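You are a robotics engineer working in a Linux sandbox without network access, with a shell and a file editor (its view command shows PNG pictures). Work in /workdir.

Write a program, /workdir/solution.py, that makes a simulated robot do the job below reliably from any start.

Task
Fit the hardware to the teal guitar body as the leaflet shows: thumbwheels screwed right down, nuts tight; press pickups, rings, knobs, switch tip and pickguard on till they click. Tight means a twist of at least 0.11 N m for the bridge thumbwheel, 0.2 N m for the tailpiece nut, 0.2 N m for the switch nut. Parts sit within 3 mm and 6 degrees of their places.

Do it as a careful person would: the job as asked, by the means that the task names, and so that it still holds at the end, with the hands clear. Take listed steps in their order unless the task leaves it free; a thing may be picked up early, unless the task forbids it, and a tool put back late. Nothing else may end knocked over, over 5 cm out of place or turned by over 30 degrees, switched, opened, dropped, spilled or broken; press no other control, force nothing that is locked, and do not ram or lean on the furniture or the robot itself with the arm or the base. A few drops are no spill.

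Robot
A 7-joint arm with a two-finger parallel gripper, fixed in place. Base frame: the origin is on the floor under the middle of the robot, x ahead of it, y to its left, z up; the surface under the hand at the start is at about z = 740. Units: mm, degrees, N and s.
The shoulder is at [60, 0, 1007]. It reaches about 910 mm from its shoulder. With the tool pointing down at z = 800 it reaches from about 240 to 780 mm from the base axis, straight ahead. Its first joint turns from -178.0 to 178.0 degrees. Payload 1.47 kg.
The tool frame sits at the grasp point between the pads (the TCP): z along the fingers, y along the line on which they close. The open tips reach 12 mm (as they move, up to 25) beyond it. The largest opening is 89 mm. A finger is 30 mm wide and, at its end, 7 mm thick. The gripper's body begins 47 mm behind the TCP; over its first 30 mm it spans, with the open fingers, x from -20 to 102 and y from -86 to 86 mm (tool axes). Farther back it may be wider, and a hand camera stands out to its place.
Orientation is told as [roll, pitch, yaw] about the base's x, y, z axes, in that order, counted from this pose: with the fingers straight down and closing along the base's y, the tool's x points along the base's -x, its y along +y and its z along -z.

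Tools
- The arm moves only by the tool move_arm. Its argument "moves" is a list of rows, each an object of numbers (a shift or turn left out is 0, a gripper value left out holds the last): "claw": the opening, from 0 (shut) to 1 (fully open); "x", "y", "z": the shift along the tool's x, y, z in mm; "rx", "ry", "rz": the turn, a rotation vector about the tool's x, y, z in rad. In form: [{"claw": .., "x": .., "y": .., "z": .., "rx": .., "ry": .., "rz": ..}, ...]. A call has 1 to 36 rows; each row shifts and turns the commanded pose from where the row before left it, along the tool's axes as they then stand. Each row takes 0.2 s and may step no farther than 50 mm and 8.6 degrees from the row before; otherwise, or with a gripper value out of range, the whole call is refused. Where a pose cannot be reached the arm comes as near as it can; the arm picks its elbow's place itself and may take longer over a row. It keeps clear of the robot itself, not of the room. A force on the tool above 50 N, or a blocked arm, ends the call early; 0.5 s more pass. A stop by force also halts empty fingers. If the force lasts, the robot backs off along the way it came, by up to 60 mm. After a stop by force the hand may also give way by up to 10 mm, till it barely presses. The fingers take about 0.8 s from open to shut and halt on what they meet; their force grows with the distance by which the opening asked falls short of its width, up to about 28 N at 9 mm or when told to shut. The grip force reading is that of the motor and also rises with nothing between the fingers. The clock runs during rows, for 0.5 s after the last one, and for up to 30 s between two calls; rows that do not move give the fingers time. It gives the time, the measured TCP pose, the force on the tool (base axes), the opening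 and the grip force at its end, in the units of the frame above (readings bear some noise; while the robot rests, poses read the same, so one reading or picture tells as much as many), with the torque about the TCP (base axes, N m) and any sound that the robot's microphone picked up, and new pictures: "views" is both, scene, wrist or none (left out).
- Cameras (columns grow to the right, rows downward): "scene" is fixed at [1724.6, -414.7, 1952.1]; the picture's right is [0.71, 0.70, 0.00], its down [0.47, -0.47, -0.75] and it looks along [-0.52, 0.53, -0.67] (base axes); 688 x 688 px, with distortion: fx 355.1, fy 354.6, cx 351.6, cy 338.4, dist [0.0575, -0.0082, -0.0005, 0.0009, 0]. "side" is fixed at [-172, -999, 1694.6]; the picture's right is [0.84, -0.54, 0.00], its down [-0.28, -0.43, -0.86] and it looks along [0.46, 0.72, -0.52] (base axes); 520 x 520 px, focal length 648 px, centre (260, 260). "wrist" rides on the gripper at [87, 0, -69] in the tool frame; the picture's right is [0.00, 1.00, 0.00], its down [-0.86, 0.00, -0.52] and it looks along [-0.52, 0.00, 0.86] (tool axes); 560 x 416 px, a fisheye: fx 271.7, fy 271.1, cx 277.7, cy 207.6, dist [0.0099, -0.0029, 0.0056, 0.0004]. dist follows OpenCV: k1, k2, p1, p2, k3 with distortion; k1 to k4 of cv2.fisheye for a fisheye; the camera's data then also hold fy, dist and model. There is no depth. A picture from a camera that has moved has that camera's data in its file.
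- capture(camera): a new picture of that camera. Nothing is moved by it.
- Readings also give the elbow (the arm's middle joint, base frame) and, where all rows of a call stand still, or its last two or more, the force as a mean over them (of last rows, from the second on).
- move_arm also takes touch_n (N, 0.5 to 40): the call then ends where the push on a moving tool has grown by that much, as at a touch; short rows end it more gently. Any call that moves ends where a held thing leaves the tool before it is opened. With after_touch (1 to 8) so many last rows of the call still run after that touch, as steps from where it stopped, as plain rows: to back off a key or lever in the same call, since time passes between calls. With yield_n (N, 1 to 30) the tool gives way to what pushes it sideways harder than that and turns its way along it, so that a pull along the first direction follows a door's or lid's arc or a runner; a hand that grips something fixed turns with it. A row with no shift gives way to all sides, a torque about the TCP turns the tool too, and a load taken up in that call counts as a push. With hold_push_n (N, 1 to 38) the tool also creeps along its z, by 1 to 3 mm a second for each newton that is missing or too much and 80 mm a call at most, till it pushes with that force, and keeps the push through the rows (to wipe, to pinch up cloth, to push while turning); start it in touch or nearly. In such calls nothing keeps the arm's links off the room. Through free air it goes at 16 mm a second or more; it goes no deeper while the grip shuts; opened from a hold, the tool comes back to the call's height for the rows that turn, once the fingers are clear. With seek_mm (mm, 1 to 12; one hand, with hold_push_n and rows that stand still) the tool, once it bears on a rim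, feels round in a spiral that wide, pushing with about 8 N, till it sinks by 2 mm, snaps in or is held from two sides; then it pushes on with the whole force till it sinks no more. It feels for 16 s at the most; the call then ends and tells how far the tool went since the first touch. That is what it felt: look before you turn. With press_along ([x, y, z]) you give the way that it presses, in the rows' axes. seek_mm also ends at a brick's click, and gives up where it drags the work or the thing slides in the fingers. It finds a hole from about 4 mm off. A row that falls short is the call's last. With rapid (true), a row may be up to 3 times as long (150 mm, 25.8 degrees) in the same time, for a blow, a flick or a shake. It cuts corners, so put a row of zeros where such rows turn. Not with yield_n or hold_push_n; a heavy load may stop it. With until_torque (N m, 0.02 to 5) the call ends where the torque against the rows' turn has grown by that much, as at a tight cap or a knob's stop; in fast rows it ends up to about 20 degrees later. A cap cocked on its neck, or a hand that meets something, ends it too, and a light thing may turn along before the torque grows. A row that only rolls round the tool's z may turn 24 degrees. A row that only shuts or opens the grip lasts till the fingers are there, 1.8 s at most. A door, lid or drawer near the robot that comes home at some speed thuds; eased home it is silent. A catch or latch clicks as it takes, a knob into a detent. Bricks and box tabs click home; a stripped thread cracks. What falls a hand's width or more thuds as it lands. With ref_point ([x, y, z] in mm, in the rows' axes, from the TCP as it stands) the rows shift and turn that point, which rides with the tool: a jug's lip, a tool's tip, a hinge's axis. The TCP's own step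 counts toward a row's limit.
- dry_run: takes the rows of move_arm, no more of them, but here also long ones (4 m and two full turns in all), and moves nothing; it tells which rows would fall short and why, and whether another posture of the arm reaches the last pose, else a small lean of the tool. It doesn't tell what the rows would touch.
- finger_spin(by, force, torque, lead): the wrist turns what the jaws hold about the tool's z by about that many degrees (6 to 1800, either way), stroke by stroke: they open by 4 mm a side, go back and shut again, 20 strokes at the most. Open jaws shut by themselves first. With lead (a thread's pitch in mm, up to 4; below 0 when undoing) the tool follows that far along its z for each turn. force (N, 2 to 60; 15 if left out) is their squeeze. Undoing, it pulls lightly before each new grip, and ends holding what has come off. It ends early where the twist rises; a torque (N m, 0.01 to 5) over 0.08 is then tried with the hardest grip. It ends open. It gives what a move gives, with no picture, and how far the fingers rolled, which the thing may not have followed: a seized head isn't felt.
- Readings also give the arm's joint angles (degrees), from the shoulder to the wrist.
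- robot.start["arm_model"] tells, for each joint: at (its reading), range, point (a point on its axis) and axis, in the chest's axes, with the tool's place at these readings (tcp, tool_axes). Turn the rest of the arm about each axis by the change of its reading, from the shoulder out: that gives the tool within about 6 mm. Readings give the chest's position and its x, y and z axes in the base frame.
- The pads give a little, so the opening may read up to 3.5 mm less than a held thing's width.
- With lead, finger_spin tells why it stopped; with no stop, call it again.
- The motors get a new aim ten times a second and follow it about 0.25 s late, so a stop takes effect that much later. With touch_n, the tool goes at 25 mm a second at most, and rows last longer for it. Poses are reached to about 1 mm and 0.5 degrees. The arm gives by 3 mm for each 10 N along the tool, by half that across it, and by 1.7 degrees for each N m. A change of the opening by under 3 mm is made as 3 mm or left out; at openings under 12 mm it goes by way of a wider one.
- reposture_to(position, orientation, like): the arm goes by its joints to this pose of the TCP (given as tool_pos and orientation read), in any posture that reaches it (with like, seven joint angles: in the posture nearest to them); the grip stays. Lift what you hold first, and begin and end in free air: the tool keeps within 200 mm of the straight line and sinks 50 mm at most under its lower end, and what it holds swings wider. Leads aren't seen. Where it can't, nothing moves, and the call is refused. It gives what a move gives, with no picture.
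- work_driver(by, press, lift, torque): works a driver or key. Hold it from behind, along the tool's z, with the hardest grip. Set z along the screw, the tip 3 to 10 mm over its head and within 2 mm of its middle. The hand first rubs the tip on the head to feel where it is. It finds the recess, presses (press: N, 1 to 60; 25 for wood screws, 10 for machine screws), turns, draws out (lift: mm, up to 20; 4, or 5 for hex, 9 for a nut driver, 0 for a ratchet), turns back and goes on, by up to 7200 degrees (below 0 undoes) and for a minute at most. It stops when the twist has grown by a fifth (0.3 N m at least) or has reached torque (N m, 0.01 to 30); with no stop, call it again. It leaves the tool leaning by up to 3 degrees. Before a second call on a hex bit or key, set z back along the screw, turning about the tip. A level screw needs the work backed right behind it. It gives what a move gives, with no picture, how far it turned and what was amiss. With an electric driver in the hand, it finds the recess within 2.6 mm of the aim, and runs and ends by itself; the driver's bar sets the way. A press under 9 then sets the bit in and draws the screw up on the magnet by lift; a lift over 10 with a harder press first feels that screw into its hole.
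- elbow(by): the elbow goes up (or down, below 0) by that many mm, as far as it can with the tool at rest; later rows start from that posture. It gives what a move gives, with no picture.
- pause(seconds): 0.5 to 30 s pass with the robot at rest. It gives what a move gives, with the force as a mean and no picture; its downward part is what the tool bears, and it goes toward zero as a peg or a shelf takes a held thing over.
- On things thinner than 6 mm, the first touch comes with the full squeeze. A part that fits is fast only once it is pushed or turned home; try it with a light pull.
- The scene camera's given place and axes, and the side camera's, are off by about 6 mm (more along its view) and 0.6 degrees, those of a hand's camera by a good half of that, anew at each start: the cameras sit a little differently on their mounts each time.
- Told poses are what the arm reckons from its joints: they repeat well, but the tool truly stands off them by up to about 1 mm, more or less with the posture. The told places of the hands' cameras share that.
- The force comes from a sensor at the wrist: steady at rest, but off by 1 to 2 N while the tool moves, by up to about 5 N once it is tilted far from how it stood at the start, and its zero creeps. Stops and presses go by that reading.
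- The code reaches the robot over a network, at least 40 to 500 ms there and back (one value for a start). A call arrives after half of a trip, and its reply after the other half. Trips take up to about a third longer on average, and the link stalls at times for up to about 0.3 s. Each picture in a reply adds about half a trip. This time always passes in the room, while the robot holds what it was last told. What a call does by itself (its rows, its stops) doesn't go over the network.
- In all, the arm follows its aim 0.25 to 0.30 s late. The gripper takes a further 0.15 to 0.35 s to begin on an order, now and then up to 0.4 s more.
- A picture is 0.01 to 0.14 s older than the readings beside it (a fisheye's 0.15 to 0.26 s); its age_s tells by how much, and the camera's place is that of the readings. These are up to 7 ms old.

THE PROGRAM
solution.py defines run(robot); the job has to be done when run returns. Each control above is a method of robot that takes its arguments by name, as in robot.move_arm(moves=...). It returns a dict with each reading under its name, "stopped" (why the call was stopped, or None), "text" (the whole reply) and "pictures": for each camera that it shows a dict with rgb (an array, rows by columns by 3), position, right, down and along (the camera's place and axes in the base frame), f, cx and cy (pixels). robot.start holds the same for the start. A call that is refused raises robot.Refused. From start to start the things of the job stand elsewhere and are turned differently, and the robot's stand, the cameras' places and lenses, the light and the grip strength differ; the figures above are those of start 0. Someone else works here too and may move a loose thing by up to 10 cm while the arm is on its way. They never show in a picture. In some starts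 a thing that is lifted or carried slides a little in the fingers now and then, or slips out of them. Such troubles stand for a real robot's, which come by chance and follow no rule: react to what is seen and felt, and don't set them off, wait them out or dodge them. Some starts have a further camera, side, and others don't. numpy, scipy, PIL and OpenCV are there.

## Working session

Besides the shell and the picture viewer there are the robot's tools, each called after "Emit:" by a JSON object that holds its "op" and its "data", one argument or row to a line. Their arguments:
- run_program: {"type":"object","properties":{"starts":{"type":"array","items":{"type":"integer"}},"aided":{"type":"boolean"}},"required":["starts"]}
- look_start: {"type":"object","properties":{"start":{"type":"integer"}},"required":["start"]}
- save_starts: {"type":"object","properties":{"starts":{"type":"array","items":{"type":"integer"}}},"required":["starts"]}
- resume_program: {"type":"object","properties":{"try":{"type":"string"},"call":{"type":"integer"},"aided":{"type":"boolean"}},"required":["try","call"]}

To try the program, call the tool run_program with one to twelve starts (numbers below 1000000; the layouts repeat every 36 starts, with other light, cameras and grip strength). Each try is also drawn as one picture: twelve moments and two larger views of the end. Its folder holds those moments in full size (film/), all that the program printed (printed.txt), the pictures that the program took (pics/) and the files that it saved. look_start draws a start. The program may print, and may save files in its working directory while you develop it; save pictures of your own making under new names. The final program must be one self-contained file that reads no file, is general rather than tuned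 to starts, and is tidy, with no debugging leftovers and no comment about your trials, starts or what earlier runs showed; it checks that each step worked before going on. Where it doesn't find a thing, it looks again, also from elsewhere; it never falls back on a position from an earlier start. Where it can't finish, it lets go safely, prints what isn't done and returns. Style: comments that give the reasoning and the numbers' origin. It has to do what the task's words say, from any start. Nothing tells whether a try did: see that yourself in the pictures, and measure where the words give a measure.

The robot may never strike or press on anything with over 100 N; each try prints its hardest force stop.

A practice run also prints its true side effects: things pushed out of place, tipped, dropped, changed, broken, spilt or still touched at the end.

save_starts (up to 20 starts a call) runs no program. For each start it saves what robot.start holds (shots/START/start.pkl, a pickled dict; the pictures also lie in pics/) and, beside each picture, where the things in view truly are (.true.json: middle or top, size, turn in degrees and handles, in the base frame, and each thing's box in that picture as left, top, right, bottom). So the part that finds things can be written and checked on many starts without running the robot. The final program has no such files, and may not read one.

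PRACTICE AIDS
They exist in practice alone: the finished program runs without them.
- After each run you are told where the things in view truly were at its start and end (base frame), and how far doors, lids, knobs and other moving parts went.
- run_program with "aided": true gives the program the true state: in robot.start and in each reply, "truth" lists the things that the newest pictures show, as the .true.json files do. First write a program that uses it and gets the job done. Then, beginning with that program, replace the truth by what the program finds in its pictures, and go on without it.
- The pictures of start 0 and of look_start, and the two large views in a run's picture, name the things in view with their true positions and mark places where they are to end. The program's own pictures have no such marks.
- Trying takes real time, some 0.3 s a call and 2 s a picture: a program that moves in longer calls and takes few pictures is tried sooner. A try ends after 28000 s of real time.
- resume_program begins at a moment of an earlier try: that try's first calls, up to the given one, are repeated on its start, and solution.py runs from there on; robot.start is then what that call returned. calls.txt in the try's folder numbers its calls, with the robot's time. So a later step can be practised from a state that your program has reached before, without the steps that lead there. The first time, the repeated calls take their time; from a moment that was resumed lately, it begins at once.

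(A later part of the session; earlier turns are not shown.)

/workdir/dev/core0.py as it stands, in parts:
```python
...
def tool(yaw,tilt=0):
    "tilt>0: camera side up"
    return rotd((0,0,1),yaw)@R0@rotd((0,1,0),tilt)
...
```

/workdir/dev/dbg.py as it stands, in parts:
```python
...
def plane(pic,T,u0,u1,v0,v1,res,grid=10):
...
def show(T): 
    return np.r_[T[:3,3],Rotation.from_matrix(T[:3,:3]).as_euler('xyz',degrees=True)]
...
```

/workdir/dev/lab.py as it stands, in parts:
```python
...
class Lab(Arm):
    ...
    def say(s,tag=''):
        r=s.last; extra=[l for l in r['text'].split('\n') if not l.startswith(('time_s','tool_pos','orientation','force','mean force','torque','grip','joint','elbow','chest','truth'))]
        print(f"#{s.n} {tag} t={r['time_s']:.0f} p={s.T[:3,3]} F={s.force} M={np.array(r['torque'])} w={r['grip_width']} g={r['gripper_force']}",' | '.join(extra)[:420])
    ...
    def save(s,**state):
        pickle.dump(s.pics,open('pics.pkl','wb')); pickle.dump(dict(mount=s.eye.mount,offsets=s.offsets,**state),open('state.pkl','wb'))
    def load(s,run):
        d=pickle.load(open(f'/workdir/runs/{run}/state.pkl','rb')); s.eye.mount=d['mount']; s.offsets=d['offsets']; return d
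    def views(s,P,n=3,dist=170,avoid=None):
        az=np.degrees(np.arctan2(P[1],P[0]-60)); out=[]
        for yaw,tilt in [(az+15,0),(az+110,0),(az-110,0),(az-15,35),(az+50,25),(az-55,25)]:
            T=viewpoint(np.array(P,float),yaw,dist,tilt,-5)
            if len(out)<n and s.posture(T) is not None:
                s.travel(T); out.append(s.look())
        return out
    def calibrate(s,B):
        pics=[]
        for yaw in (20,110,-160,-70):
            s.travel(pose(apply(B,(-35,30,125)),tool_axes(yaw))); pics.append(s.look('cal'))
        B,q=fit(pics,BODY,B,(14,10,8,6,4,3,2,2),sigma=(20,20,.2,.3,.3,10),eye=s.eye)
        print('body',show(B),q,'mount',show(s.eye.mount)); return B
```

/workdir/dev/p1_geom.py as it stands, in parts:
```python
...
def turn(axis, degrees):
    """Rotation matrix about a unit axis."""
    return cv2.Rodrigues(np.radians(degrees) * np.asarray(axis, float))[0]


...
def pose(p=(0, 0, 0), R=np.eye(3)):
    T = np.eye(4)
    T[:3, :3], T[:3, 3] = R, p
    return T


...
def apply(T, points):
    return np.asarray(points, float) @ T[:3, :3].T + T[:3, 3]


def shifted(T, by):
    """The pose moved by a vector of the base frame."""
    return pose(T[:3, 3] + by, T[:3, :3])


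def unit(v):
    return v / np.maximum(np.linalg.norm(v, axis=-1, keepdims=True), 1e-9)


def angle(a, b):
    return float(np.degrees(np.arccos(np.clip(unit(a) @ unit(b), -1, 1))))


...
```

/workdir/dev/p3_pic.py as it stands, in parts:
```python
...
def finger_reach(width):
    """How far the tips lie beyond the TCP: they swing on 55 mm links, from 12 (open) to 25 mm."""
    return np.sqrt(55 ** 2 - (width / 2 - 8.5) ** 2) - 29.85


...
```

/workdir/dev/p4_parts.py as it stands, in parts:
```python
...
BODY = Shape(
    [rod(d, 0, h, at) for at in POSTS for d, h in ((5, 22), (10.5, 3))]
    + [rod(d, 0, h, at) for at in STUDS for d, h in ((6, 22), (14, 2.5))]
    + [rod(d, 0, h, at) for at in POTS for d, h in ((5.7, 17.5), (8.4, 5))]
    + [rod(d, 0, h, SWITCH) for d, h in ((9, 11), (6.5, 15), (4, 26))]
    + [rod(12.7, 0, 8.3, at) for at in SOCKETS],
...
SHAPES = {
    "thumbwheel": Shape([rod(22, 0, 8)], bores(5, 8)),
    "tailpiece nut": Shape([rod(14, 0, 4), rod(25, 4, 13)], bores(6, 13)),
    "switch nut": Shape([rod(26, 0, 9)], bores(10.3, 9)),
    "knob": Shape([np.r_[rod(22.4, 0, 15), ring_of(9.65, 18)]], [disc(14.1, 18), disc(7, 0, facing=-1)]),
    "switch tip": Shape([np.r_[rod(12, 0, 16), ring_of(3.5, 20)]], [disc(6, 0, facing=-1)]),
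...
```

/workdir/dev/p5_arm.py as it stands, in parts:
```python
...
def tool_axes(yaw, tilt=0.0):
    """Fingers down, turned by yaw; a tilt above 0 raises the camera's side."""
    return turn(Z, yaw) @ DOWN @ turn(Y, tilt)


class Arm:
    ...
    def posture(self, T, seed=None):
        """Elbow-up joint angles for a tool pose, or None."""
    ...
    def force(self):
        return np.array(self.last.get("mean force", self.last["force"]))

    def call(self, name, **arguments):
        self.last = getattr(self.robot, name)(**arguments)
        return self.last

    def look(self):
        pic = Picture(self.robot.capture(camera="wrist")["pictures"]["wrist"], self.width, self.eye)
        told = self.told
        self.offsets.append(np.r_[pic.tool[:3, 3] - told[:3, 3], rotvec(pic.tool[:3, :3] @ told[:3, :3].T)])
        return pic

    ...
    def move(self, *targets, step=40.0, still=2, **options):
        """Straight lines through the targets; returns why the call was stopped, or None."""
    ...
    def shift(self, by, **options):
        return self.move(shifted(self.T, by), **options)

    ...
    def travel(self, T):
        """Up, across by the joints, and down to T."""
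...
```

```bash
cd /workdir; cat > dev/p6_grasp.py <<'E'
from p5_arm import *

# Where the pads may bear: closing axis (None: any diameter), width, and two corners of the middle plane.
HOLDS = {
    "thumbwheel": [(None, 22, (0, 0, 0), (0, 0, 8))],
    "tailpiece nut": [(None, 25, (0, 0, 4), (0, 0, 13))],
    "switch nut": [(None, 26, (0, 0, 0), (0, 0, 9))],
    "knob": [(None, 22.4, (0, 0, 0), (0, 0, 15))],
    "switch tip": [(None, 12, (0, 0, 0), (0, 0, 16))],
    "tailpiece": [(Y, 20, (-26, 0, 0), (26, 0, 13))],
    "bridge": [(Y, 14, (-44, 0, 0), (44, 0, 11.5)), (Z, 13.3, (-29, -3, 6.65), (29, 3, 6.65))],
    "bridge pickup": [(Y, 38, (-32, 0, 2), (32, 0, 24)), (X, 70, (0, -16, 2), (0, 16, 24))],
    "middle pickup": [(Y, 18, (-32, 0, 2), (32, 0, 24)), (X, 70, (0, -6, 2), (0, 6, 24))],
    "neck pickup": [(Y, 38, (-32, 0, 2), (32, 0, 24)), (X, 70, (0, -16, 2), (0, 16, 24))],
    "ring": [(Y, 50.3, (-41, 0, 0), (41, 0, 8))],
    "control plate": [(Y, 32, (-86, 0, 0), (86, 0, 3))],
    "pickguard": [(Y, 41.5, (-29, 0, 0), (35, 0, 3))],
}


def headroom(T, points, width, opened):
    """How much farther the tool could go along its z before the hand meets one of the points."""
    x, y, z = apply(inv(T), points).T
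    y, tip = np.abs(y), max(finger_reach(width), finger_reach(opened))
    room = 99.0
    for x0, x1, y0, y1, front in ((-16, 16, width / 2 - 0.5, opened / 2 + 8, tip + 1),
                                  (-12, 12, width / 2, opened / 2 + 14.5, tip - 15),
                                  (-19, 19, 0, opened / 2 + 28, tip - 33),
                                  (-23, 23, 0, opened / 2 + 44, -25),
                                  (-24, 106, 0, 88, -42),
                                  (-50, 125, 0, 88, -74)):
        under = z[(x > x0) & (x < x1) & (y > y0) & (y < y1)]
        if len(under):
            room = min(room, under.min() - front)
    return room


class Grasp:
    """A way to hold a part: the tool's pose in the part's frame, and what the pads cover."""

    def __init__(self, G, width, patch, lean):
        self.G, self.width, self.patch, self.lean = G, width, patch, lean

    def backed(self, by):
        return Grasp(self.G @ pose(-max(by, 0) * Z), self.width, self.patch, self.lean)

    def cover(self):
        """The patch's points on the pads, in the tool frame."""
        points = apply(inv(self.G), self.patch)
        return points[(np.abs(points[:, 0]) < 14.1) & (points[:, 2] < finger_reach(self.width) - 0.4)]

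    def bite(self):
        """How deep the part reaches in between the pads."""
        points = self.cover()
        if len(points) == 0:
            return 0.0
        return np.minimum(finger_reach(self.width) - points[:, 2], 15 - np.abs(points[:, 0])).max()


def grasps(kind, P, leans):
    """All ways to hold a part that lies at P, as deep as is of use."""
    up = P[:3, :3].T @ Z
    for axis, width, low, high in HOLDS[kind]:
        low, high = np.array(low, float), np.array(high, float)
        patch = np.stack(np.meshgrid(*[np.linspace(a, b, min(int(2 * (b - a)) + 1, 25)) for a, b in zip(low, high)]), -1).reshape(-1, 3)
        if axis is None:
            level = unit(np.cross(Z, up)) if abs(up[2]) < 0.995 else X
            closings = [turn(Z, a) @ level for a in range(0, 360, 15)]
        else:
            closings = [axis, -axis]
        span = high[0] - low[0]
        for closing in closings:
            if abs(closing @ up) > 0.6:
                continue
            straight = -Z if abs(closing[2]) < 0.5 else -np.sign(up[1]) * Y
            for lean in leans:
                R = np.c_[np.cross(closing, straight), closing, straight] @ turn(Y, lean)
                if R[:, 2] @ up > -0.3:
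                    continue
                for slide in np.arange(-(span // 40), span // 40 + 1) * 10:
                    for side in (0, -5, 5, -10, 10) if lean or up[2] < 0.99 else (0,):
                        middle = (low + high) / 2 + slide * X
                        near = patch[np.abs((patch - middle) @ R[:, 0] - side) < 15]
                        depth = min(((near - middle) @ R[:, 2]).max() + 2, 14)
                        yield Grasp(pose(middle + R @ (side, 0, depth - finger_reach(width)), R), width, patch, lean)
E
cat >> dev/lab.py <<'E'
from p6_grasp import *
import itertools
def surface(shape):
    return shape.points
def ground(P,z,r=260):
    g=np.r_[np.stack(np.meshgrid(np.arange(-60,61,2.),np.arange(-60,61,2.)),-1).reshape(-1,2),np.stack(np.meshgrid(np.arange(-r,r,12.),np.arange(-r,r,12.)),-1).reshape(-1,2)]
    return np.c_[g+P[:2],np.full(len(g),z)]
def multi(pics,kind,centre,Rs):
    s=SHAPES[kind]; mid=(s.points.min(0)+s.points.max(0))/2; out=[]
    for R in Rs:
        out.append(fit(pics,s,pose(np.array(centre,float)-R@mid,R),sigma=(6,6,6,10,10,10)))
    T,q=max(out,key=lambda o:o[1]); print(kind,show(T),'q %.2f'%q,'next %.2f'%sorted([0]+[o[1] for o in out])[-2]); return T
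def plan(a,kind,P,src,targets,dst,leans,play=8):
    c=[]
    for g in grasps(kind,P,leans):
        g=g.backed(-headroom(P@g.G,src,g.width,min(89,g.width+play)))
        if g.bite()<2.4: continue
        c.append((cost(g,P),g))
    c.sort(key=lambda x:x[0]); best=None
    for k,g in c:
        if best and k>best[0]: break
        q=a.posture(P@g.G)
        if q is None or abs(q[6])>155: continue
        for D in targets:
            h=g.backed(-headroom(D@g.G,dst,g.width,g.width+4))
            if h.bite()<2.4: continue
            kk=cost(h,P)+((angle((D@h.G)[:3,2],-Z))/40)**2
            if best and kk>=best[0]-.01: continue
            q=a.posture(D@h.G)
            if q is None or abs(q[6])>155: continue
            best=(kk,h,D)
    if best: print('plan',kind,len(c),'cost %.2f lean %d bite %.1f'%(best[0],best[1].lean,best[1].bite()),'H',show(inv(best[1].G)))
    return best[1:]
def cost(g,P):
    off=g.cover().mean(0)-apply(inv(g.G),g.patch.mean(0))
    return (angle((P@g.G)[:3,2],-Z)/40)**2+6/g.bite()+np.linalg.norm(off)/20+abs(g.cover()[:,0].mean())/20
def pick(a,kind,P,g,play=8):
    T=P@g.G; a.travel(T@pose(-25*Z)); a.call('move_arm',moves=[{'claw':min(1,(g.width+play)/89)}])
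    a.move(T,step=5,touch_n=4); a.call('move_arm',moves=[{'claw':0}]); a.say('gripped '+kind)
    H=inv(g.G); a.shift(30*Z); pic=a.look('held '+kind)
    Q,q=fit([pic],SHAPES[kind],pic.tool@H,(4,3,2,2),sigma=(1,1,.5,2,2,2)); print('   in hand',show(inv(pic.tool@H)@Q),'q %.2f'%q,'F',a.force)
    return H
def hover(a,kind,H,B,D,up,fitted=()):
    a.travel(shifted(B@D@inv(H),up*Z)); pic=a.look('hover '+kind)
    B2,q=fit([pic],BODY,B,(5,3,2,2),sigma=(3,3,.1,.1,.1,1),others=[(SHAPES[kind],pic.tool@H)]+[(SHAPES[k],B@d) for k,d in fitted])
    Q,q2=fit([pic],SHAPES[kind],pic.tool@H,(4,3,2,2),sigma=(1,1,.5,2,2,2))
    print('   body moved',show(inv(B)@B2),'q %.2f'%q,'in hand',show(inv(pic.tool@H)@Q),'q %.2f'%q2)
    a.move(shifted(B2@D@inv(H),up*Z)); return B2
def where(a,B,H,tag=''): print('   ',tag,'part in body',show(inv(B)@a.T@H),'F',a.force)
def told(a,name): print('    truth',[(t['centre'],t['yaw'],t['tilt']) for t in a.truth if t['name']==name and t['centre'][2]>775])
E
cat > solution.py <<'E'
import sys; sys.path.insert(0,'/workdir/dev')
from lab import *
def run(robot):
    a=Lab(robot); tr=robot.start['truth']; S=int(os.getcwd().split('start')[-1]); sys.stdout=open('log.txt','w',buffering=1)
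    st=dict(B=a.calibrate(pose((tr[0]['centre'][0]+4.2,tr[0]['centre'][1]+2.9,784),turn(Z,tr[0]['yaw']+90))),fitted=[])
    def bodypts(): 
        B=st['B']; return np.concatenate([ground(B[:3,3]+(-40,0,0),784),apply(B,BODY.points)]+[apply(B@d,SHAPES[k].points) for k,d in st['fitted']]+[ground(apply(B,(-80,90,0)),784,20),ground(apply(B,(-80,-90,0)),784,20),ground(apply(B,(40,100,0)),784,20)])
    def get(kind,c,Rs,z,D,yaws,leans=(0,),up=26,pics=None):
        P=multi(pics or a.views(np.array(c,float)),kind,c,Rs); B=st['B']
        g,W=plan(a,kind,P,ground(P[:3,3],z),[B@D@pose(R=turn(Z,y)) for y in yaws],bodypts(),leans)
        H=pick(a,kind,P,g); D=inv(B)@W; st['B']=hover(a,kind,H,B,D,up,st['fitted']); st['fitted'].append((kind,D)); st['H']=H; st['w']=g.width
        a.shift(-(up+4)*Z,step=2,touch_n=3); where(a,st['B'],H,'touch'); return H
    def release():
        a.call('move_arm',moves=[{'claw':(st['w']+4)/89}]); a.shift(35*Z); a.look('after')
    def push(n,total=14):
        for k in range(total):
            a.shift(-1.0*Z,still=2); print('      z %.1f'%(inv(st['B'])@a.T@st['H'])[2,3],a.force)
            if a.force[2]>n: break
    def stage(kind,c,Rs,z):
        P=multi(a.views(np.array(c,float)),kind,c,Rs); spot=np.array((400,-60,740.))
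        g,D=plan(a,kind,P,ground(P[:3,3],z),[pose(spot,turn(Z,y)) for y in range(0,360,30)],ground(spot,740),range(-105,106,5))
        H=pick(a,kind,P,g); a.travel(shifted(D@inv(H),10*Z)); a.shift(-14*Z,step=2,touch_n=2); print('   put',show(a.T@H)); a.look('put')
        a.call('move_arm',moves=[{'claw':min(1,(g.width+10)/89)}]); a.move(a.T@pose(-30*Z)); return D
    def spin(tq,lead=1):
        for k in range(3):
            r=a.call('finger_spin',by=1800,force=15,torque=tq,lead=lead); a.say('spin'); 
            if 'twist' in r['text']: break
    RY=lambda y:[turn(Z,y)]; ROUND=range(0,360,45)
    try:
      if S==0:
        get('thumbwheel',(485,365,752),RY(0),748,pose((-37,73,3)),[-100]); spin(.15); a.look(); told(a,'bridge thumbwheel')
        for tq in (.2,.3,.4,.6,1): a.call('finger_spin',by=90,force=15,torque=tq,lead=.1); a.say(f'tq {tq}'); a.look(); told(a,'bridge thumbwheel')
        a.shift(35*Z)
        get('bridge',(633,405,755),RY(90),748,pose((0,73,11)),[0,180],(0,15,-15),up=18); release(); told(a,'guitar bridge')
      if S==36:
        get('tailpiece',(670,330,756),RY(90),748,pose((0,123,2.5)),[0,180],(0,15,-15)); release(); told(a,'tailpiece')
        get('tailpiece nut',(599,350,754),RY(0),748,pose((-41,123,9.5)),[0,90,180,270],up=20); told(a,'tailpiece nut'); spin(.27,.1); a.look(); told(a,'tailpiece nut')
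        for tq in (.35,.5,1): a.call('finger_spin',by=90,force=15,torque=tq,lead=.1); a.say(f'tq {tq}'); a.look(); told(a,'tailpiece nut')
      if S==72:
        get('bridge pickup',(512,-315,761),RY(0),748,pose((0,25,-11.3)),[0,180],up=20); push(30); release(); told(a,'bridge pickup')
        get('ring',(612,-280,752),RY(0),748,pose((0,25,0)),[0,180],up=24); push(30); release(); told(a,'pickup ring')
        get('neck pickup',(339,-305,753),RY(236),740,pose((0,-89,-11.3)),[0,180],up=20); push(30); release(); told(a,'neck pickup')
      if S==108:
        get('control plate',(718,365,757.5),[turn(Z,90),turn(Z,-90)],748,pose((-94,49,0),turn(Z,90)),[0],(0,15,-15,30,-30,45,-45),up=32); release(); told(a,'control plate')
        get('switch nut',(485,303,752),RY(0),748,pose((-94,-15,3)),ROUND,up=30); spin(.27); a.look(); told(a,'switch nut'); a.shift(35*Z)
        get('knob',(538,365,757),RY(0),748,pose((-94,77,5)),ROUND,up=20); push(30); release(); told(a,'dome knob')
      if S==144:
        D=stage('switch tip',(625,308,754),[turn(Z,y)@turn(X,90) for y in range(0,360,30)],748)
        get('switch tip',D[:3,3]+10*Z,RY(0),740,pose((-94,-15,15)),ROUND,up=20); push(25); release(); told(a,'switch tip')
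        D=stage('middle pickup',(497,-235,757),[turn(Z,172)@turn(X,s) for s in (90,-90)],748)
        get('middle pickup',D[:3,3]+13.5*Z,[D[:3,:3]],740,pose((0,-32,-11.3)),[0,180],up=20); push(30); release(); told(a,'middle pickup')
      if S==180:
        a.tag='guard'; c=np.array((703.5,-325,761.)); pics=a.views(c,6); P=multi(pics,'pickguard',c,RY(90)); st['P']=P
        get('pickguard',c,RY(90),748,pose((-79,-93,8.3),turn(Z,90)),[0],(0,15,-15,30,-30,45,-45),up=24,pics=pics); push(30); release()
        a.views(apply(st['B'],(-79,-93,8)),3)
    finally: a.save(**st)
E
python -c "
import sys; sys.path.insert(0,'dev')
from lab import *
import types,time
r=types.SimpleNamespace(start=pickle.load(open('shots/0/start.pkl','rb')))
a=Lab(r); B=pose((612,40,784))
for kind,P,z,T,l in [('control plate',pose((718,365,756),turn(Z,90)),748,[B@pose((-94,49,0),turn(Z,90))],(0,15,-15,30,-30,45,-45)),('control plate',pose((768,415,756),turn(Z,90)),748,[B@pose((-94,49,0),turn(Z,90))],(0,15,-15,30,-30,45,-45,60)),('pickguard',pose((753,-425,759),turn(Z,90)),748,[B@pose((-79,-93,8),turn(Z,90))],(0,15,-15,30,-30,45,-45,60)),('switch tip',pose((625,308,754),turn(X,90)),748,[pose((400,-60,740),turn(Z,y)) for y in range(0,360,30)],range(-105,106,5)),('middle pickup',pose((497,-235,757),turn(X,90)),748,[pose((400,-60,740),turn(Z,y)) for y in range(0,360,30)],range(-105,106,5))]:
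    t=time.time()
    try: g,D=plan(a,kind,P,ground(P[:3,3],z),T,ground(T[0][:3,3],740),l); print(a.posture(P@g.G),a.posture(D@g.G))
    except TypeError: print('none',kind)
    print(time.time()-t)
"
```

```text
plan control plate 468 cost 1.10 lean -15 bite 8.1 H [  0.73   0.    21.01 180.   -15.   180.  ]
[ 24.52  74.3    1.08  32.97  13.66  66.93 110.03] [  4.68  13.99   1.08 129.87  24.73  37.22  75.78]
0.18425703048706055
none control plate
1.5867507457733154
none pickguard
0.6085052490234375
plan switch tip 76 cost 6.06 lean -20 bite 3.2 H [  -7.26   -0.     34.36 -160.      0.     90.  ]
[   3.79   51.55    4.65   93.38   81.17   66.99 -142.06] [  0.99   2.83  -0.99 152.71 -41.25  31.16 -53.11]
0.41698265075683594
plan middle pickup 133 cost 3.88 lean -35 bite 10.2 H [   2.46    0.     28.93 -145.      0.     90.  ]
[ -48.02   55.45    1.64   75.16   33.06   94.22 -148.01] [ -3.02  -0.32  -6.61 158.95 157.3   14.31  14.14]
0.7288787364959717
```

```bash
cd /workdir; python -c "
import sys; sys.path.insert(0,'dev')
from lab import *
import types,time
r=types.SimpleNamespace(start=pickle.load(open('shots/0/start.pkl','rb')))
a=Lab(r)
print(a.points,a.limits.T)
for k in range(0,36): 
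    s=pickle.load(open(f'shots/{k}/start.pkl','rb')); print(s['chest position'],end=' ')
print()
def ok(p,R): return a.posture(pose(p,R)) is not None
for name,y0,sg in (('plate',415-60,1),('guard',-425+20,-1)):
  print(name,'max x of fingertip; rows lean along y, cols side tilt 0,5,10,15')
  for lean in (0,15,25,35,45,55,65):
    row=[]
    for side in (0,5,10,15):
        R=turn(Y,-side)@turn(X,sg*lean)@tool_axes(-90*sg+180)
        R=turn(Y,-side)@tool_axes(90*sg,lean) if (tool_axes(90*sg,lean)[1,2]*sg>0) else turn(Y,-side)@tool_axes(-90*sg,lean)
        x=850
        while x>500 and not ok(np.array((x,y0,755.))-24*R[:,2],R): x-=4
        row.append(x)
    print(lean,row,R[:,2])
"
```

```text
[[  59.9    0.  1007. ]
 [  59.9    0.  1007. ]
 [ -19.2 -223.4 1179.2]
 [  24.3 -216.8 1207.8]
 [ 329.5  -71.7 1303.2]
 [ 329.5  -71.7 1303.2]
 [ 393.   -29.9 1206.2]] [[-175. -116. -175.   -3. -175.  -95. -175.]
 [ 175.  118.  175.  181.  175.  178.  175.]]
[-0.1, -0.0, 1007.0] [0.0, 0.1, 1007.0] [0.0, 0.1, 1007.1] [-0.0, 0.1, 1006.9] [0.1, -0.1, 1007.0] [0.1, -0.2, 1006.9] [-0.0, 0.2, 1007.1] [-0.0, -0.1, 1007.2] [0.1, 0.1, 1006.9] [0.1, -0.0, 1006.9] [0.1, 0.2, 1007.0] [0.2, -0.0, 1007.1] [-0.0, -0.1, 1007.0] [0.0, 0.1, 1007.2] [-0.1, 0.0, 1007.1] [0.0, 0.0, 1007.1] [0.0, -0.0, 1006.9] [-0.1, -0.1, 1007.0] [-0.1, 0.0, 1007.0] [-0.1, 0.0, 1006.8] [0.0, 0.1, 1007.0] [-0.1, -0.0, 1006.9] [-0.1, 0.0, 1007.0] [0.0, -0.0, 1006.9] [-0.0, 0.0, 1007.1] [0.1, 0.1, 1007.0] [0.0, 0.0, 1007.1] [0.1, 0.1, 1007.1] [0.0, -0.0, 1007.1] [0.0, -0.2, 1007.1] [0.1, -0.0, 1007.2] [0.0, -0.1, 1006.7] [0.1, -0.1, 1006.9] [0.0, -0.1, 1007.0] [0.0, -0.1, 1006.9] [0.0, -0.1, 1007.1] 
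plate max x of fingertip; rows lean along y, cols side tilt 0,5,10,15
0 [690, 714, 738, 758] [ 0.26  0.   -0.97]
15 [726, 746, 766, 786] [ 0.25  0.26 -0.93]
25 [742, 762, 782, 798] [ 0.23  0.42 -0.88]
35 [754, 770, 786, 802] [ 0.21  0.57 -0.79]
45 [758, 774, 790, 802] [ 0.18  0.71 -0.68]
55 [762, 774, 786, 794] [ 0.15  0.82 -0.55]
65 [758, 766, 774, 782] [ 0.11  0.91 -0.41]
guard max x of fingertip; rows lean along y, cols side tilt 0,5,10,15
0 [658, 682, 706, 726] [ 0.26  0.   -0.97]
15 [702, 722, 742, 762] [ 0.25 -0.26 -0.93]
25 [722, 742, 758, 778] [ 0.23 -0.42 -0.88]
35 [734, 754, 770, 786] [ 0.21 -0.57 -0.79]
45 [746, 758, 774, 786] [ 0.18 -0.71 -0.68]
55 [746, 758, 770, 782] [ 0.15 -0.82 -0.55]
65 [746, 754, 766, 774] [ 0.11 -0.91 -0.41]
```

Emit:
{"op": "run_program", "data": {
  "starts": [0,36,72,108,144,180],
  "aided": true
}}

```text
start 0: the program ran to its end; ended at 352 s after 81 calls; force stops 0; side effects: none; picture: runs/012_start0/film.png
truly, at the start (base frame, mm): guitar body middle [608.0, 37.0, 777.0], turned -90.0 degrees; guitar bridge middle [633.0, 405.0, 755.0], turned 0.0 degrees; tailpiece middle [670.0, 330.0, 756.0], turned 0.0 degrees; control plate middle [718.0, 365.0, 757.0], turned -90.0 degrees; bridge thumbwheel middle [485.0, 427.0, 752.0], turned -90.0 degrees; bridge thumbwheel middle [485.0, 365.0, 752.0], turned -90.0 degrees; tailpiece nut middle [635.0, 477.0, 746.0], turned 2.0 degrees; tailpiece nut middle [599.0, 350.0, 754.0], turned -89.0 degrees; neck pickup middle [339.0, -305.0, 753.0], turned 146.0 degrees; middle pickup middle [497.0, -235.0, 757.0], turned 82.0 degrees; bridge pickup middle [512.0, -315.0, 761.0], turned -90.0 degrees; pickup ring middle [612.0, -280.0, 752.0], turned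 -90.0 degrees; pickup ring middle [612.0, -370.0, 752.0], turned -90.0 degrees; switch nut middle [485.0, 303.0, 752.0], turned -90.0 degrees; switch tip middle [625.0, 308.0, 754.0], turned -104.0 degrees; dome knob middle [324.0, 440.0, 749.0], turned -4.0 degrees
truly, at the end (base frame, mm): guitar body middle [607.0, 37.0, 777.0], turned -90.0 degrees; guitar bridge middle [613.0, 113.0, 801.0], turned 90.0 degrees; tailpiece middle [670.0, 330.0, 756.0], turned 0.0 degrees; control plate middle [718.0, 365.0, 757.0], turned -90.0 degrees; bridge thumbwheel middle [485.0, 427.0, 752.0], turned -90.0 degrees; bridge thumbwheel middle [575.0, 113.0, 794.0], turned -75.0 degrees; tailpiece nut middle [635.0, 477.0, 746.0], turned 2.0 degrees; tailpiece nut middle [599.0, 350.0, 754.0], turned -89.0 degrees; neck pickup middle [339.0, -305.0, 753.0], turned 146.0 degrees; middle pickup middle [497.0, -235.0, 757.0], turned 82.0 degrees; bridge pickup middle [512.0, -315.0, 761.0], turned -90.0 degrees; pickup ring middle [612.0, -280.0, 752.0], turned -90.0 degrees; pickup ring middle [612.0, -370.0, 752.0], turned -90.0 degrees; switch nut middle [485.0, 303.0, 752.0], turned -90.0 degrees; switch tip middle [625.0, 308.0, 754.0], turned -104.0 degrees; dome knob middle [324.0, 440.0, 749.0], turned -4.0 degrees

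start 36: the program ran to its end; ended at 349 s after 76 calls; force stops 0; side effects: none; picture: runs/012_start36/film.png
truly, at the start (base frame, mm): guitar body middle [608.0, 37.0, 777.0], turned -90.0 degrees; guitar bridge middle [633.0, 405.0, 755.0], turned 0.0 degrees; tailpiece middle [670.0, 330.0, 756.0], turned 0.0 degrees; control plate middle [718.0, 365.0, 757.0], turned -90.0 degrees; bridge thumbwheel middle [485.0, 427.0, 752.0], turned -90.0 degrees; bridge thumbwheel middle [485.0, 365.0, 752.0], turned -90.0 degrees; tailpiece nut middle [635.0, 477.0, 746.0], turned 2.0 degrees; tailpiece nut middle [599.0, 350.0, 754.0], turned -89.0 degrees; neck pickup middle [339.0, -305.0, 753.0], turned 146.0 degrees; middle pickup middle [497.0, -235.0, 757.0], turned 82.0 degrees; bridge pickup middle [512.0, -315.0, 761.0], turned -90.0 degrees; pickup ring middle [612.0, -280.0, 752.0], turned -90.0 degrees; pickup ring middle [612.0, -370.0, 752.0], turned -90.0 degrees; switch nut middle [485.0, 303.0, 752.0], turned -90.0 degrees; switch tip middle [625.0, 308.0, 754.0], turned -104.0 degrees; dome knob middle [324.0, 440.0, 749.0], turned -4.0 degrees
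truly, at the end (base frame, mm): guitar body middle [608.0, 36.0, 777.0], turned -90.0 degrees; guitar bridge middle [633.0, 405.0, 755.0], turned 0.0 degrees; tailpiece middle [614.0, 161.0, 795.0], turned 90.0 degrees; control plate middle [718.0, 365.0, 757.0], turned -90.0 degrees; bridge thumbwheel middle [485.0, 427.0, 752.0], turned -90.0 degrees; bridge thumbwheel middle [485.0, 365.0, 752.0], turned -90.0 degrees; tailpiece nut middle [635.0, 477.0, 746.0], turned 2.0 degrees; tailpiece nut middle [572.0, 163.0, 800.0], turned 168.0 degrees; neck pickup middle [339.0, -305.0, 753.0], turned 146.0 degrees; middle pickup middle [497.0, -235.0, 757.0], turned 82.0 degrees; bridge pickup middle [512.0, -315.0, 761.0], turned -90.0 degrees; pickup ring middle [612.0, -280.0, 752.0], turned -90.0 degrees; pickup ring middle [612.0, -370.0, 752.0], turned -90.0 degrees; switch nut middle [485.0, 303.0, 752.0], turned -90.0 degrees; switch tip middle [625.0, 308.0, 754.0], turned -104.0 degrees; dome knob middle [324.0, 440.0, 749.0], turned -4.0 degrees

start 72: the program ran to its end; ended at 213 s after 140 calls; force stops 0; side effects: none; picture: runs/012_start72/film.png
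truly, at the start (base frame, mm): guitar body middle [608.0, 37.0, 777.0], turned -90.0 degrees; guitar bridge middle [633.0, 405.0, 755.0], turned 0.0 degrees; tailpiece middle [670.0, 330.0, 756.0], turned 0.0 degrees; control plate middle [718.0, 365.0, 757.0], turned -90.0 degrees; bridge thumbwheel middle [485.0, 427.0, 752.0], turned -90.0 degrees; bridge thumbwheel middle [485.0, 365.0, 752.0], turned -90.0 degrees; tailpiece nut middle [635.0, 477.0, 746.0], turned 2.0 degrees; tailpiece nut middle [599.0, 350.0, 754.0], turned -89.0 degrees; neck pickup middle [339.0, -305.0, 753.0], turned 146.0 degrees; middle pickup middle [497.0, -235.0, 757.0], turned 82.0 degrees; bridge pickup middle [512.0, -315.0, 761.0], turned -90.0 degrees; pickup ring middle [612.0, -280.0, 752.0], turned -90.0 degrees; pickup ring middle [612.0, -370.0, 752.0], turned -90.0 degrees; switch nut middle [485.0, 303.0, 752.0], turned -90.0 degrees; switch tip middle [625.0, 308.0, 754.0], turned -104.0 degrees; dome knob middle [324.0, 440.0, 749.0], turned -4.0 degrees
truly, at the end (base frame, mm): guitar body middle [608.0, 37.0, 777.0], turned -90.0 degrees; guitar bridge middle [633.0, 405.0, 755.0], turned 0.0 degrees; tailpiece middle [670.0, 330.0, 756.0], turned 0.0 degrees; control plate middle [718.0, 365.0, 757.0], turned -90.0 degrees; bridge thumbwheel middle [485.0, 427.0, 752.0], turned -90.0 degrees; bridge thumbwheel middle [485.0, 365.0, 752.0], turned -90.0 degrees; tailpiece nut middle [635.0, 477.0, 746.0], turned 2.0 degrees; tailpiece nut middle [599.0, 350.0, 754.0], turned -89.0 degrees; neck pickup middle [612.0, -49.0, 787.0], turned -90.0 degrees; middle pickup middle [497.0, -235.0, 757.0], turned 78.0 degrees; bridge pickup middle [613.0, 65.0, 787.0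], turned 89.0 degrees; pickup ring middle [613.0, 64.0, 790.0], turned 89.0 degrees; pickup ring middle [612.0, -370.0, 752.0], turned -90.0 degrees; switch nut middle [485.0, 303.0, 752.0], turned -90.0 degrees; switch tip middle [625.0, 308.0, 754.0], turned -104.0 degrees; dome knob middle [324.0, 440.0, 749.0], turned -4.0 degrees

start 108: the program crashed; ended at 23 s after 12 calls; force stops 0; side effects: none; picture: runs/012_start108/film.png
truly, at the start (base frame, mm): guitar body middle [608.0, 37.0, 777.0], turned -90.0 degrees; guitar bridge middle [633.0, 405.0, 755.0], turned 0.0 degrees; tailpiece middle [670.0, 330.0, 756.0], turned 0.0 degrees; control plate middle [718.0, 365.0, 757.0], turned -90.0 degrees; bridge thumbwheel middle [485.0, 427.0, 752.0], turned -90.0 degrees; bridge thumbwheel middle [485.0, 365.0, 752.0], turned -90.0 degrees; tailpiece nut middle [635.0, 477.0, 746.0], turned 2.0 degrees; tailpiece nut middle [599.0, 350.0, 754.0], turned -89.0 degrees; neck pickup middle [339.0, -305.0, 753.0], turned 146.0 degrees; middle pickup middle [497.0, -235.0, 757.0], turned 82.0 degrees; bridge pickup middle [512.0, -315.0, 761.0], turned -90.0 degrees; pickup ring middle [612.0, -280.0, 752.0], turned -90.0 degrees; pickup ring middle [612.0, -370.0, 752.0], turned -90.0 degrees; switch nut middle [485.0, 303.0, 752.0], turned -90.0 degrees; switch tip middle [625.0, 308.0, 754.0], turned -104.0 degrees; dome knob middle [324.0, 440.0, 749.0], turned -4.0 degrees
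truly, at the end (base frame, mm): guitar body middle [608.0, 37.0, 777.0], turned -90.0 degrees; guitar bridge middle [633.0, 405.0, 755.0], turned 0.0 degrees; tailpiece middle [670.0, 330.0, 756.0], turned 0.0 degrees; control plate middle [718.0, 365.0, 757.0], turned -90.0 degrees; bridge thumbwheel middle [485.0, 427.0, 752.0], turned -90.0 degrees; bridge thumbwheel middle [485.0, 365.0, 752.0], turned -90.0 degrees; tailpiece nut middle [635.0, 477.0, 746.0], turned 2.0 degrees; tailpiece nut middle [599.0, 350.0, 754.0], turned -89.0 degrees; neck pickup middle [339.0, -305.0, 753.0], turned 146.0 degrees; middle pickup middle [497.0, -235.0, 757.0], turned 82.0 degrees; bridge pickup middle [512.0, -315.0, 761.0], turned -90.0 degrees; pickup ring middle [612.0, -280.0, 752.0], turned -90.0 degrees; pickup ring middle [612.0, -370.0, 752.0], turned -90.0 degrees; switch nut middle [485.0, 303.0, 752.0], turned -90.0 degrees; switch tip middle [625.0, 308.0, 754.0], turned -104.0 degrees; dome knob middle [324.0, 440.0, 749.0], turned -4.0 degrees
Traceback (most recent call last):
  File "solution.py", line 44, in run
    get('control plate',(718,365,757.5),[turn(Z,90),turn(Z,-90)],748,pose((-94,49,0),turn(Z,90)),[0],(0,15,-15,30,-30,45,-45),up=32); release(); told(a,'control plate')
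    ~~~^^^^^^^^^^^^^^^^^^^^^^^^^^^^^^^^^^^^^^^^^^^^^^^^^^^^^^^^^^^^^^^^^^^^^^^^^^^^^^^^^^^^^^^^^^^^^^^^^^^^^^^^^^^^^^^^^^^^^^^^^^^^^
  File "solution.py", line 10, in get
    g,W=plan(a,kind,P,ground(P[:3,3],z),[B@D@pose(R=turn(Z,y)) for y in yaws],bodypts(),leans)
        ~~~~^^^^^^^^^^^^^^^^^^^^^^^^^^^^^^^^^^^^^^^^^^^^^^^^^^^^^^^^^^^^^^^^^^^^^^^^^^^^^^^^^^
  File "/workdir/dev/lab.py", line 69, in plan
    return best[1:]
           ~~~~^^^^
TypeError: 'NoneType' object is not subscriptable

start 144: the program crashed; ended at 57 s after 33 calls; force stops 0; side effects: guitar switch tip is still touched; picture: runs/012_start144/film.png
truly, at the start (base frame, mm): guitar body middle [608.0, 37.0, 777.0], turned -90.0 degrees; guitar bridge middle [633.0, 405.0, 755.0], turned 0.0 degrees; tailpiece middle [670.0, 330.0, 756.0], turned 0.0 degrees; control plate middle [718.0, 365.0, 757.0], turned -90.0 degrees; bridge thumbwheel middle [485.0, 427.0, 752.0], turned -90.0 degrees; bridge thumbwheel middle [485.0, 365.0, 752.0], turned -90.0 degrees; tailpiece nut middle [635.0, 477.0, 746.0], turned 2.0 degrees; tailpiece nut middle [599.0, 350.0, 754.0], turned -89.0 degrees; neck pickup middle [339.0, -305.0, 753.0], turned 146.0 degrees; middle pickup middle [497.0, -235.0, 757.0], turned 82.0 degrees; bridge pickup middle [512.0, -315.0, 761.0], turned -90.0 degrees; pickup ring middle [612.0, -280.0, 752.0], turned -90.0 degrees; pickup ring middle [612.0, -370.0, 752.0], turned -90.0 degrees; switch nut middle [485.0, 303.0, 752.0], turned -90.0 degrees; switch tip middle [625.0, 308.0, 754.0], turned -104.0 degrees; dome knob middle [324.0, 440.0, 749.0], turned -4.0 degrees
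truly, at the end (base frame, mm): guitar body middle [608.0, 37.0, 777.0], turned -90.0 degrees; guitar bridge middle [633.0, 405.0, 755.0], turned 0.0 degrees; tailpiece middle [670.0, 330.0, 756.0], turned 0.0 degrees; control plate middle [718.0, 365.0, 757.0], turned -90.0 degrees; bridge thumbwheel middle [485.0, 427.0, 752.0], turned -90.0 degrees; bridge thumbwheel middle [485.0, 365.0, 752.0], turned -90.0 degrees; tailpiece nut middle [635.0, 477.0, 746.0], turned 2.0 degrees; tailpiece nut middle [599.0, 350.0, 754.0], turned -89.0 degrees; neck pickup middle [339.0, -305.0, 753.0], turned 146.0 degrees; middle pickup middle [497.0, -235.0, 757.0], turned 82.0 degrees; bridge pickup middle [512.0, -315.0, 761.0], turned -90.0 degrees; pickup ring middle [612.0, -280.0, 752.0], turned -90.0 degrees; pickup ring middle [612.0, -370.0, 752.0], turned -90.0 degrees; switch nut middle [485.0, 303.0, 752.0], turned -90.0 degrees; switch tip middle [625.0, 307.0, 881.0], turned -104.0 degrees; dome knob middle [324.0, 440.0, 749.0], turned -4.0 degrees
Traceback (most recent call last):
  File "solution.py", line 48, in run
    D=stage('switch tip',(625,308,754),[turn(Z,y)@turn(X,90) for y in range(0,360,30)],748)
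  File "solution.py", line 22, in stage
    H=pick(a,kind,P,g); a.travel(shifted(D@inv(H),10*Z)); a.shift(-14*Z,step=2,touch_n=2); print('   put',show(a.T@H)); a.look('put')
                        ~~~~~~~~^^^^^^^^^^^^^^^^^^^^^^^^
  File "/workdir/dev/p5_arm.py", line 134, in travel
    self.call("reposture_to", position=told[:3, 3].tolist(), orientation=angles.tolist(),
    ~~~~~~~~~^^^^^^^^^^^^^^^^^^^^^^^^^^^^^^^^^^^^^^^^^^^^^^^^^^^^^^^^^^^^^^^^^^^^^^^^^^^^
  File "/workdir/dev/lab.py", line 9, in call
    r=super().call(name,**kw); s.n+=1
  File "/workdir/dev/p5_arm.py", line 84, in call
    self.last = getattr(self.robot, name)(**arguments)
                ~~~~~~~~~~~~~~~~~~~~~~~~~^^^^^^^^^^^^^
Refused: it found no way there; nothing moved

start 180: the program ran to its end; ended at 87 s after 62 calls; force stops 0; side effects: none; picture: runs/012_start180/film.png
truly, at the start (base frame, mm): guitar body middle [608.0, 37.0, 777.0], turned -90.0 degrees; guitar bridge middle [633.0, 405.0, 755.0], turned 0.0 degrees; tailpiece middle [670.0, 330.0, 756.0], turned 0.0 degrees; control plate middle [718.0, 365.0, 757.0], turned -90.0 degrees; bridge thumbwheel middle [485.0, 427.0, 752.0], turned -90.0 degrees; bridge thumbwheel middle [485.0, 365.0, 752.0], turned -90.0 degrees; tailpiece nut middle [635.0, 477.0, 746.0], turned 2.0 degrees; tailpiece nut middle [599.0, 350.0, 754.0], turned -89.0 degrees; neck pickup middle [339.0, -305.0, 753.0], turned 146.0 degrees; middle pickup middle [497.0, -235.0, 757.0], turned 82.0 degrees; bridge pickup middle [512.0, -315.0, 761.0], turned -90.0 degrees; pickup ring middle [612.0, -280.0, 752.0], turned -90.0 degrees; pickup ring middle [612.0, -370.0, 752.0], turned -90.0 degrees; switch nut middle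 [485.0, 303.0, 752.0], turned -90.0 degrees; switch tip middle [625.0, 308.0, 754.0], turned -104.0 degrees; dome knob middle [324.0, 440.0, 749.0], turned -4.0 degrees
truly, at the end (base frame, mm): guitar body middle [608.0, 37.0, 777.0], turned -90.0 degrees; guitar bridge middle [633.0, 405.0, 755.0], turned 0.0 degrees; tailpiece middle [670.0, 330.0, 756.0], turned 0.0 degrees; control plate middle [718.0, 365.0, 757.0], turned -90.0 degrees; bridge thumbwheel middle [485.0, 427.0, 752.0], turned -90.0 degrees; bridge thumbwheel middle [485.0, 365.0, 752.0], turned -90.0 degrees; tailpiece nut middle [635.0, 477.0, 746.0], turned 2.0 degrees; tailpiece nut middle [599.0, 350.0, 754.0], turned -89.0 degrees; neck pickup middle [339.0, -305.0, 753.0], turned 146.0 degrees; middle pickup middle [497.0, -235.0, 757.0], turned 82.0 degrees; bridge pickup middle [512.0, -315.0, 761.0], turned -90.0 degrees; pickup ring middle [612.0, -280.0, 752.0], turned -90.0 degrees; pickup ring middle [612.0, -370.0, 752.0], turned -90.0 degrees; switch nut middle [485.0, 303.0, 752.0], turned -90.0 degrees; dome knob middle [324.0, 440.0, 749.0], turned -4.0 degrees; dome knob middle [538.0, 365.0, 757.0], turned -90.0 degrees
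```

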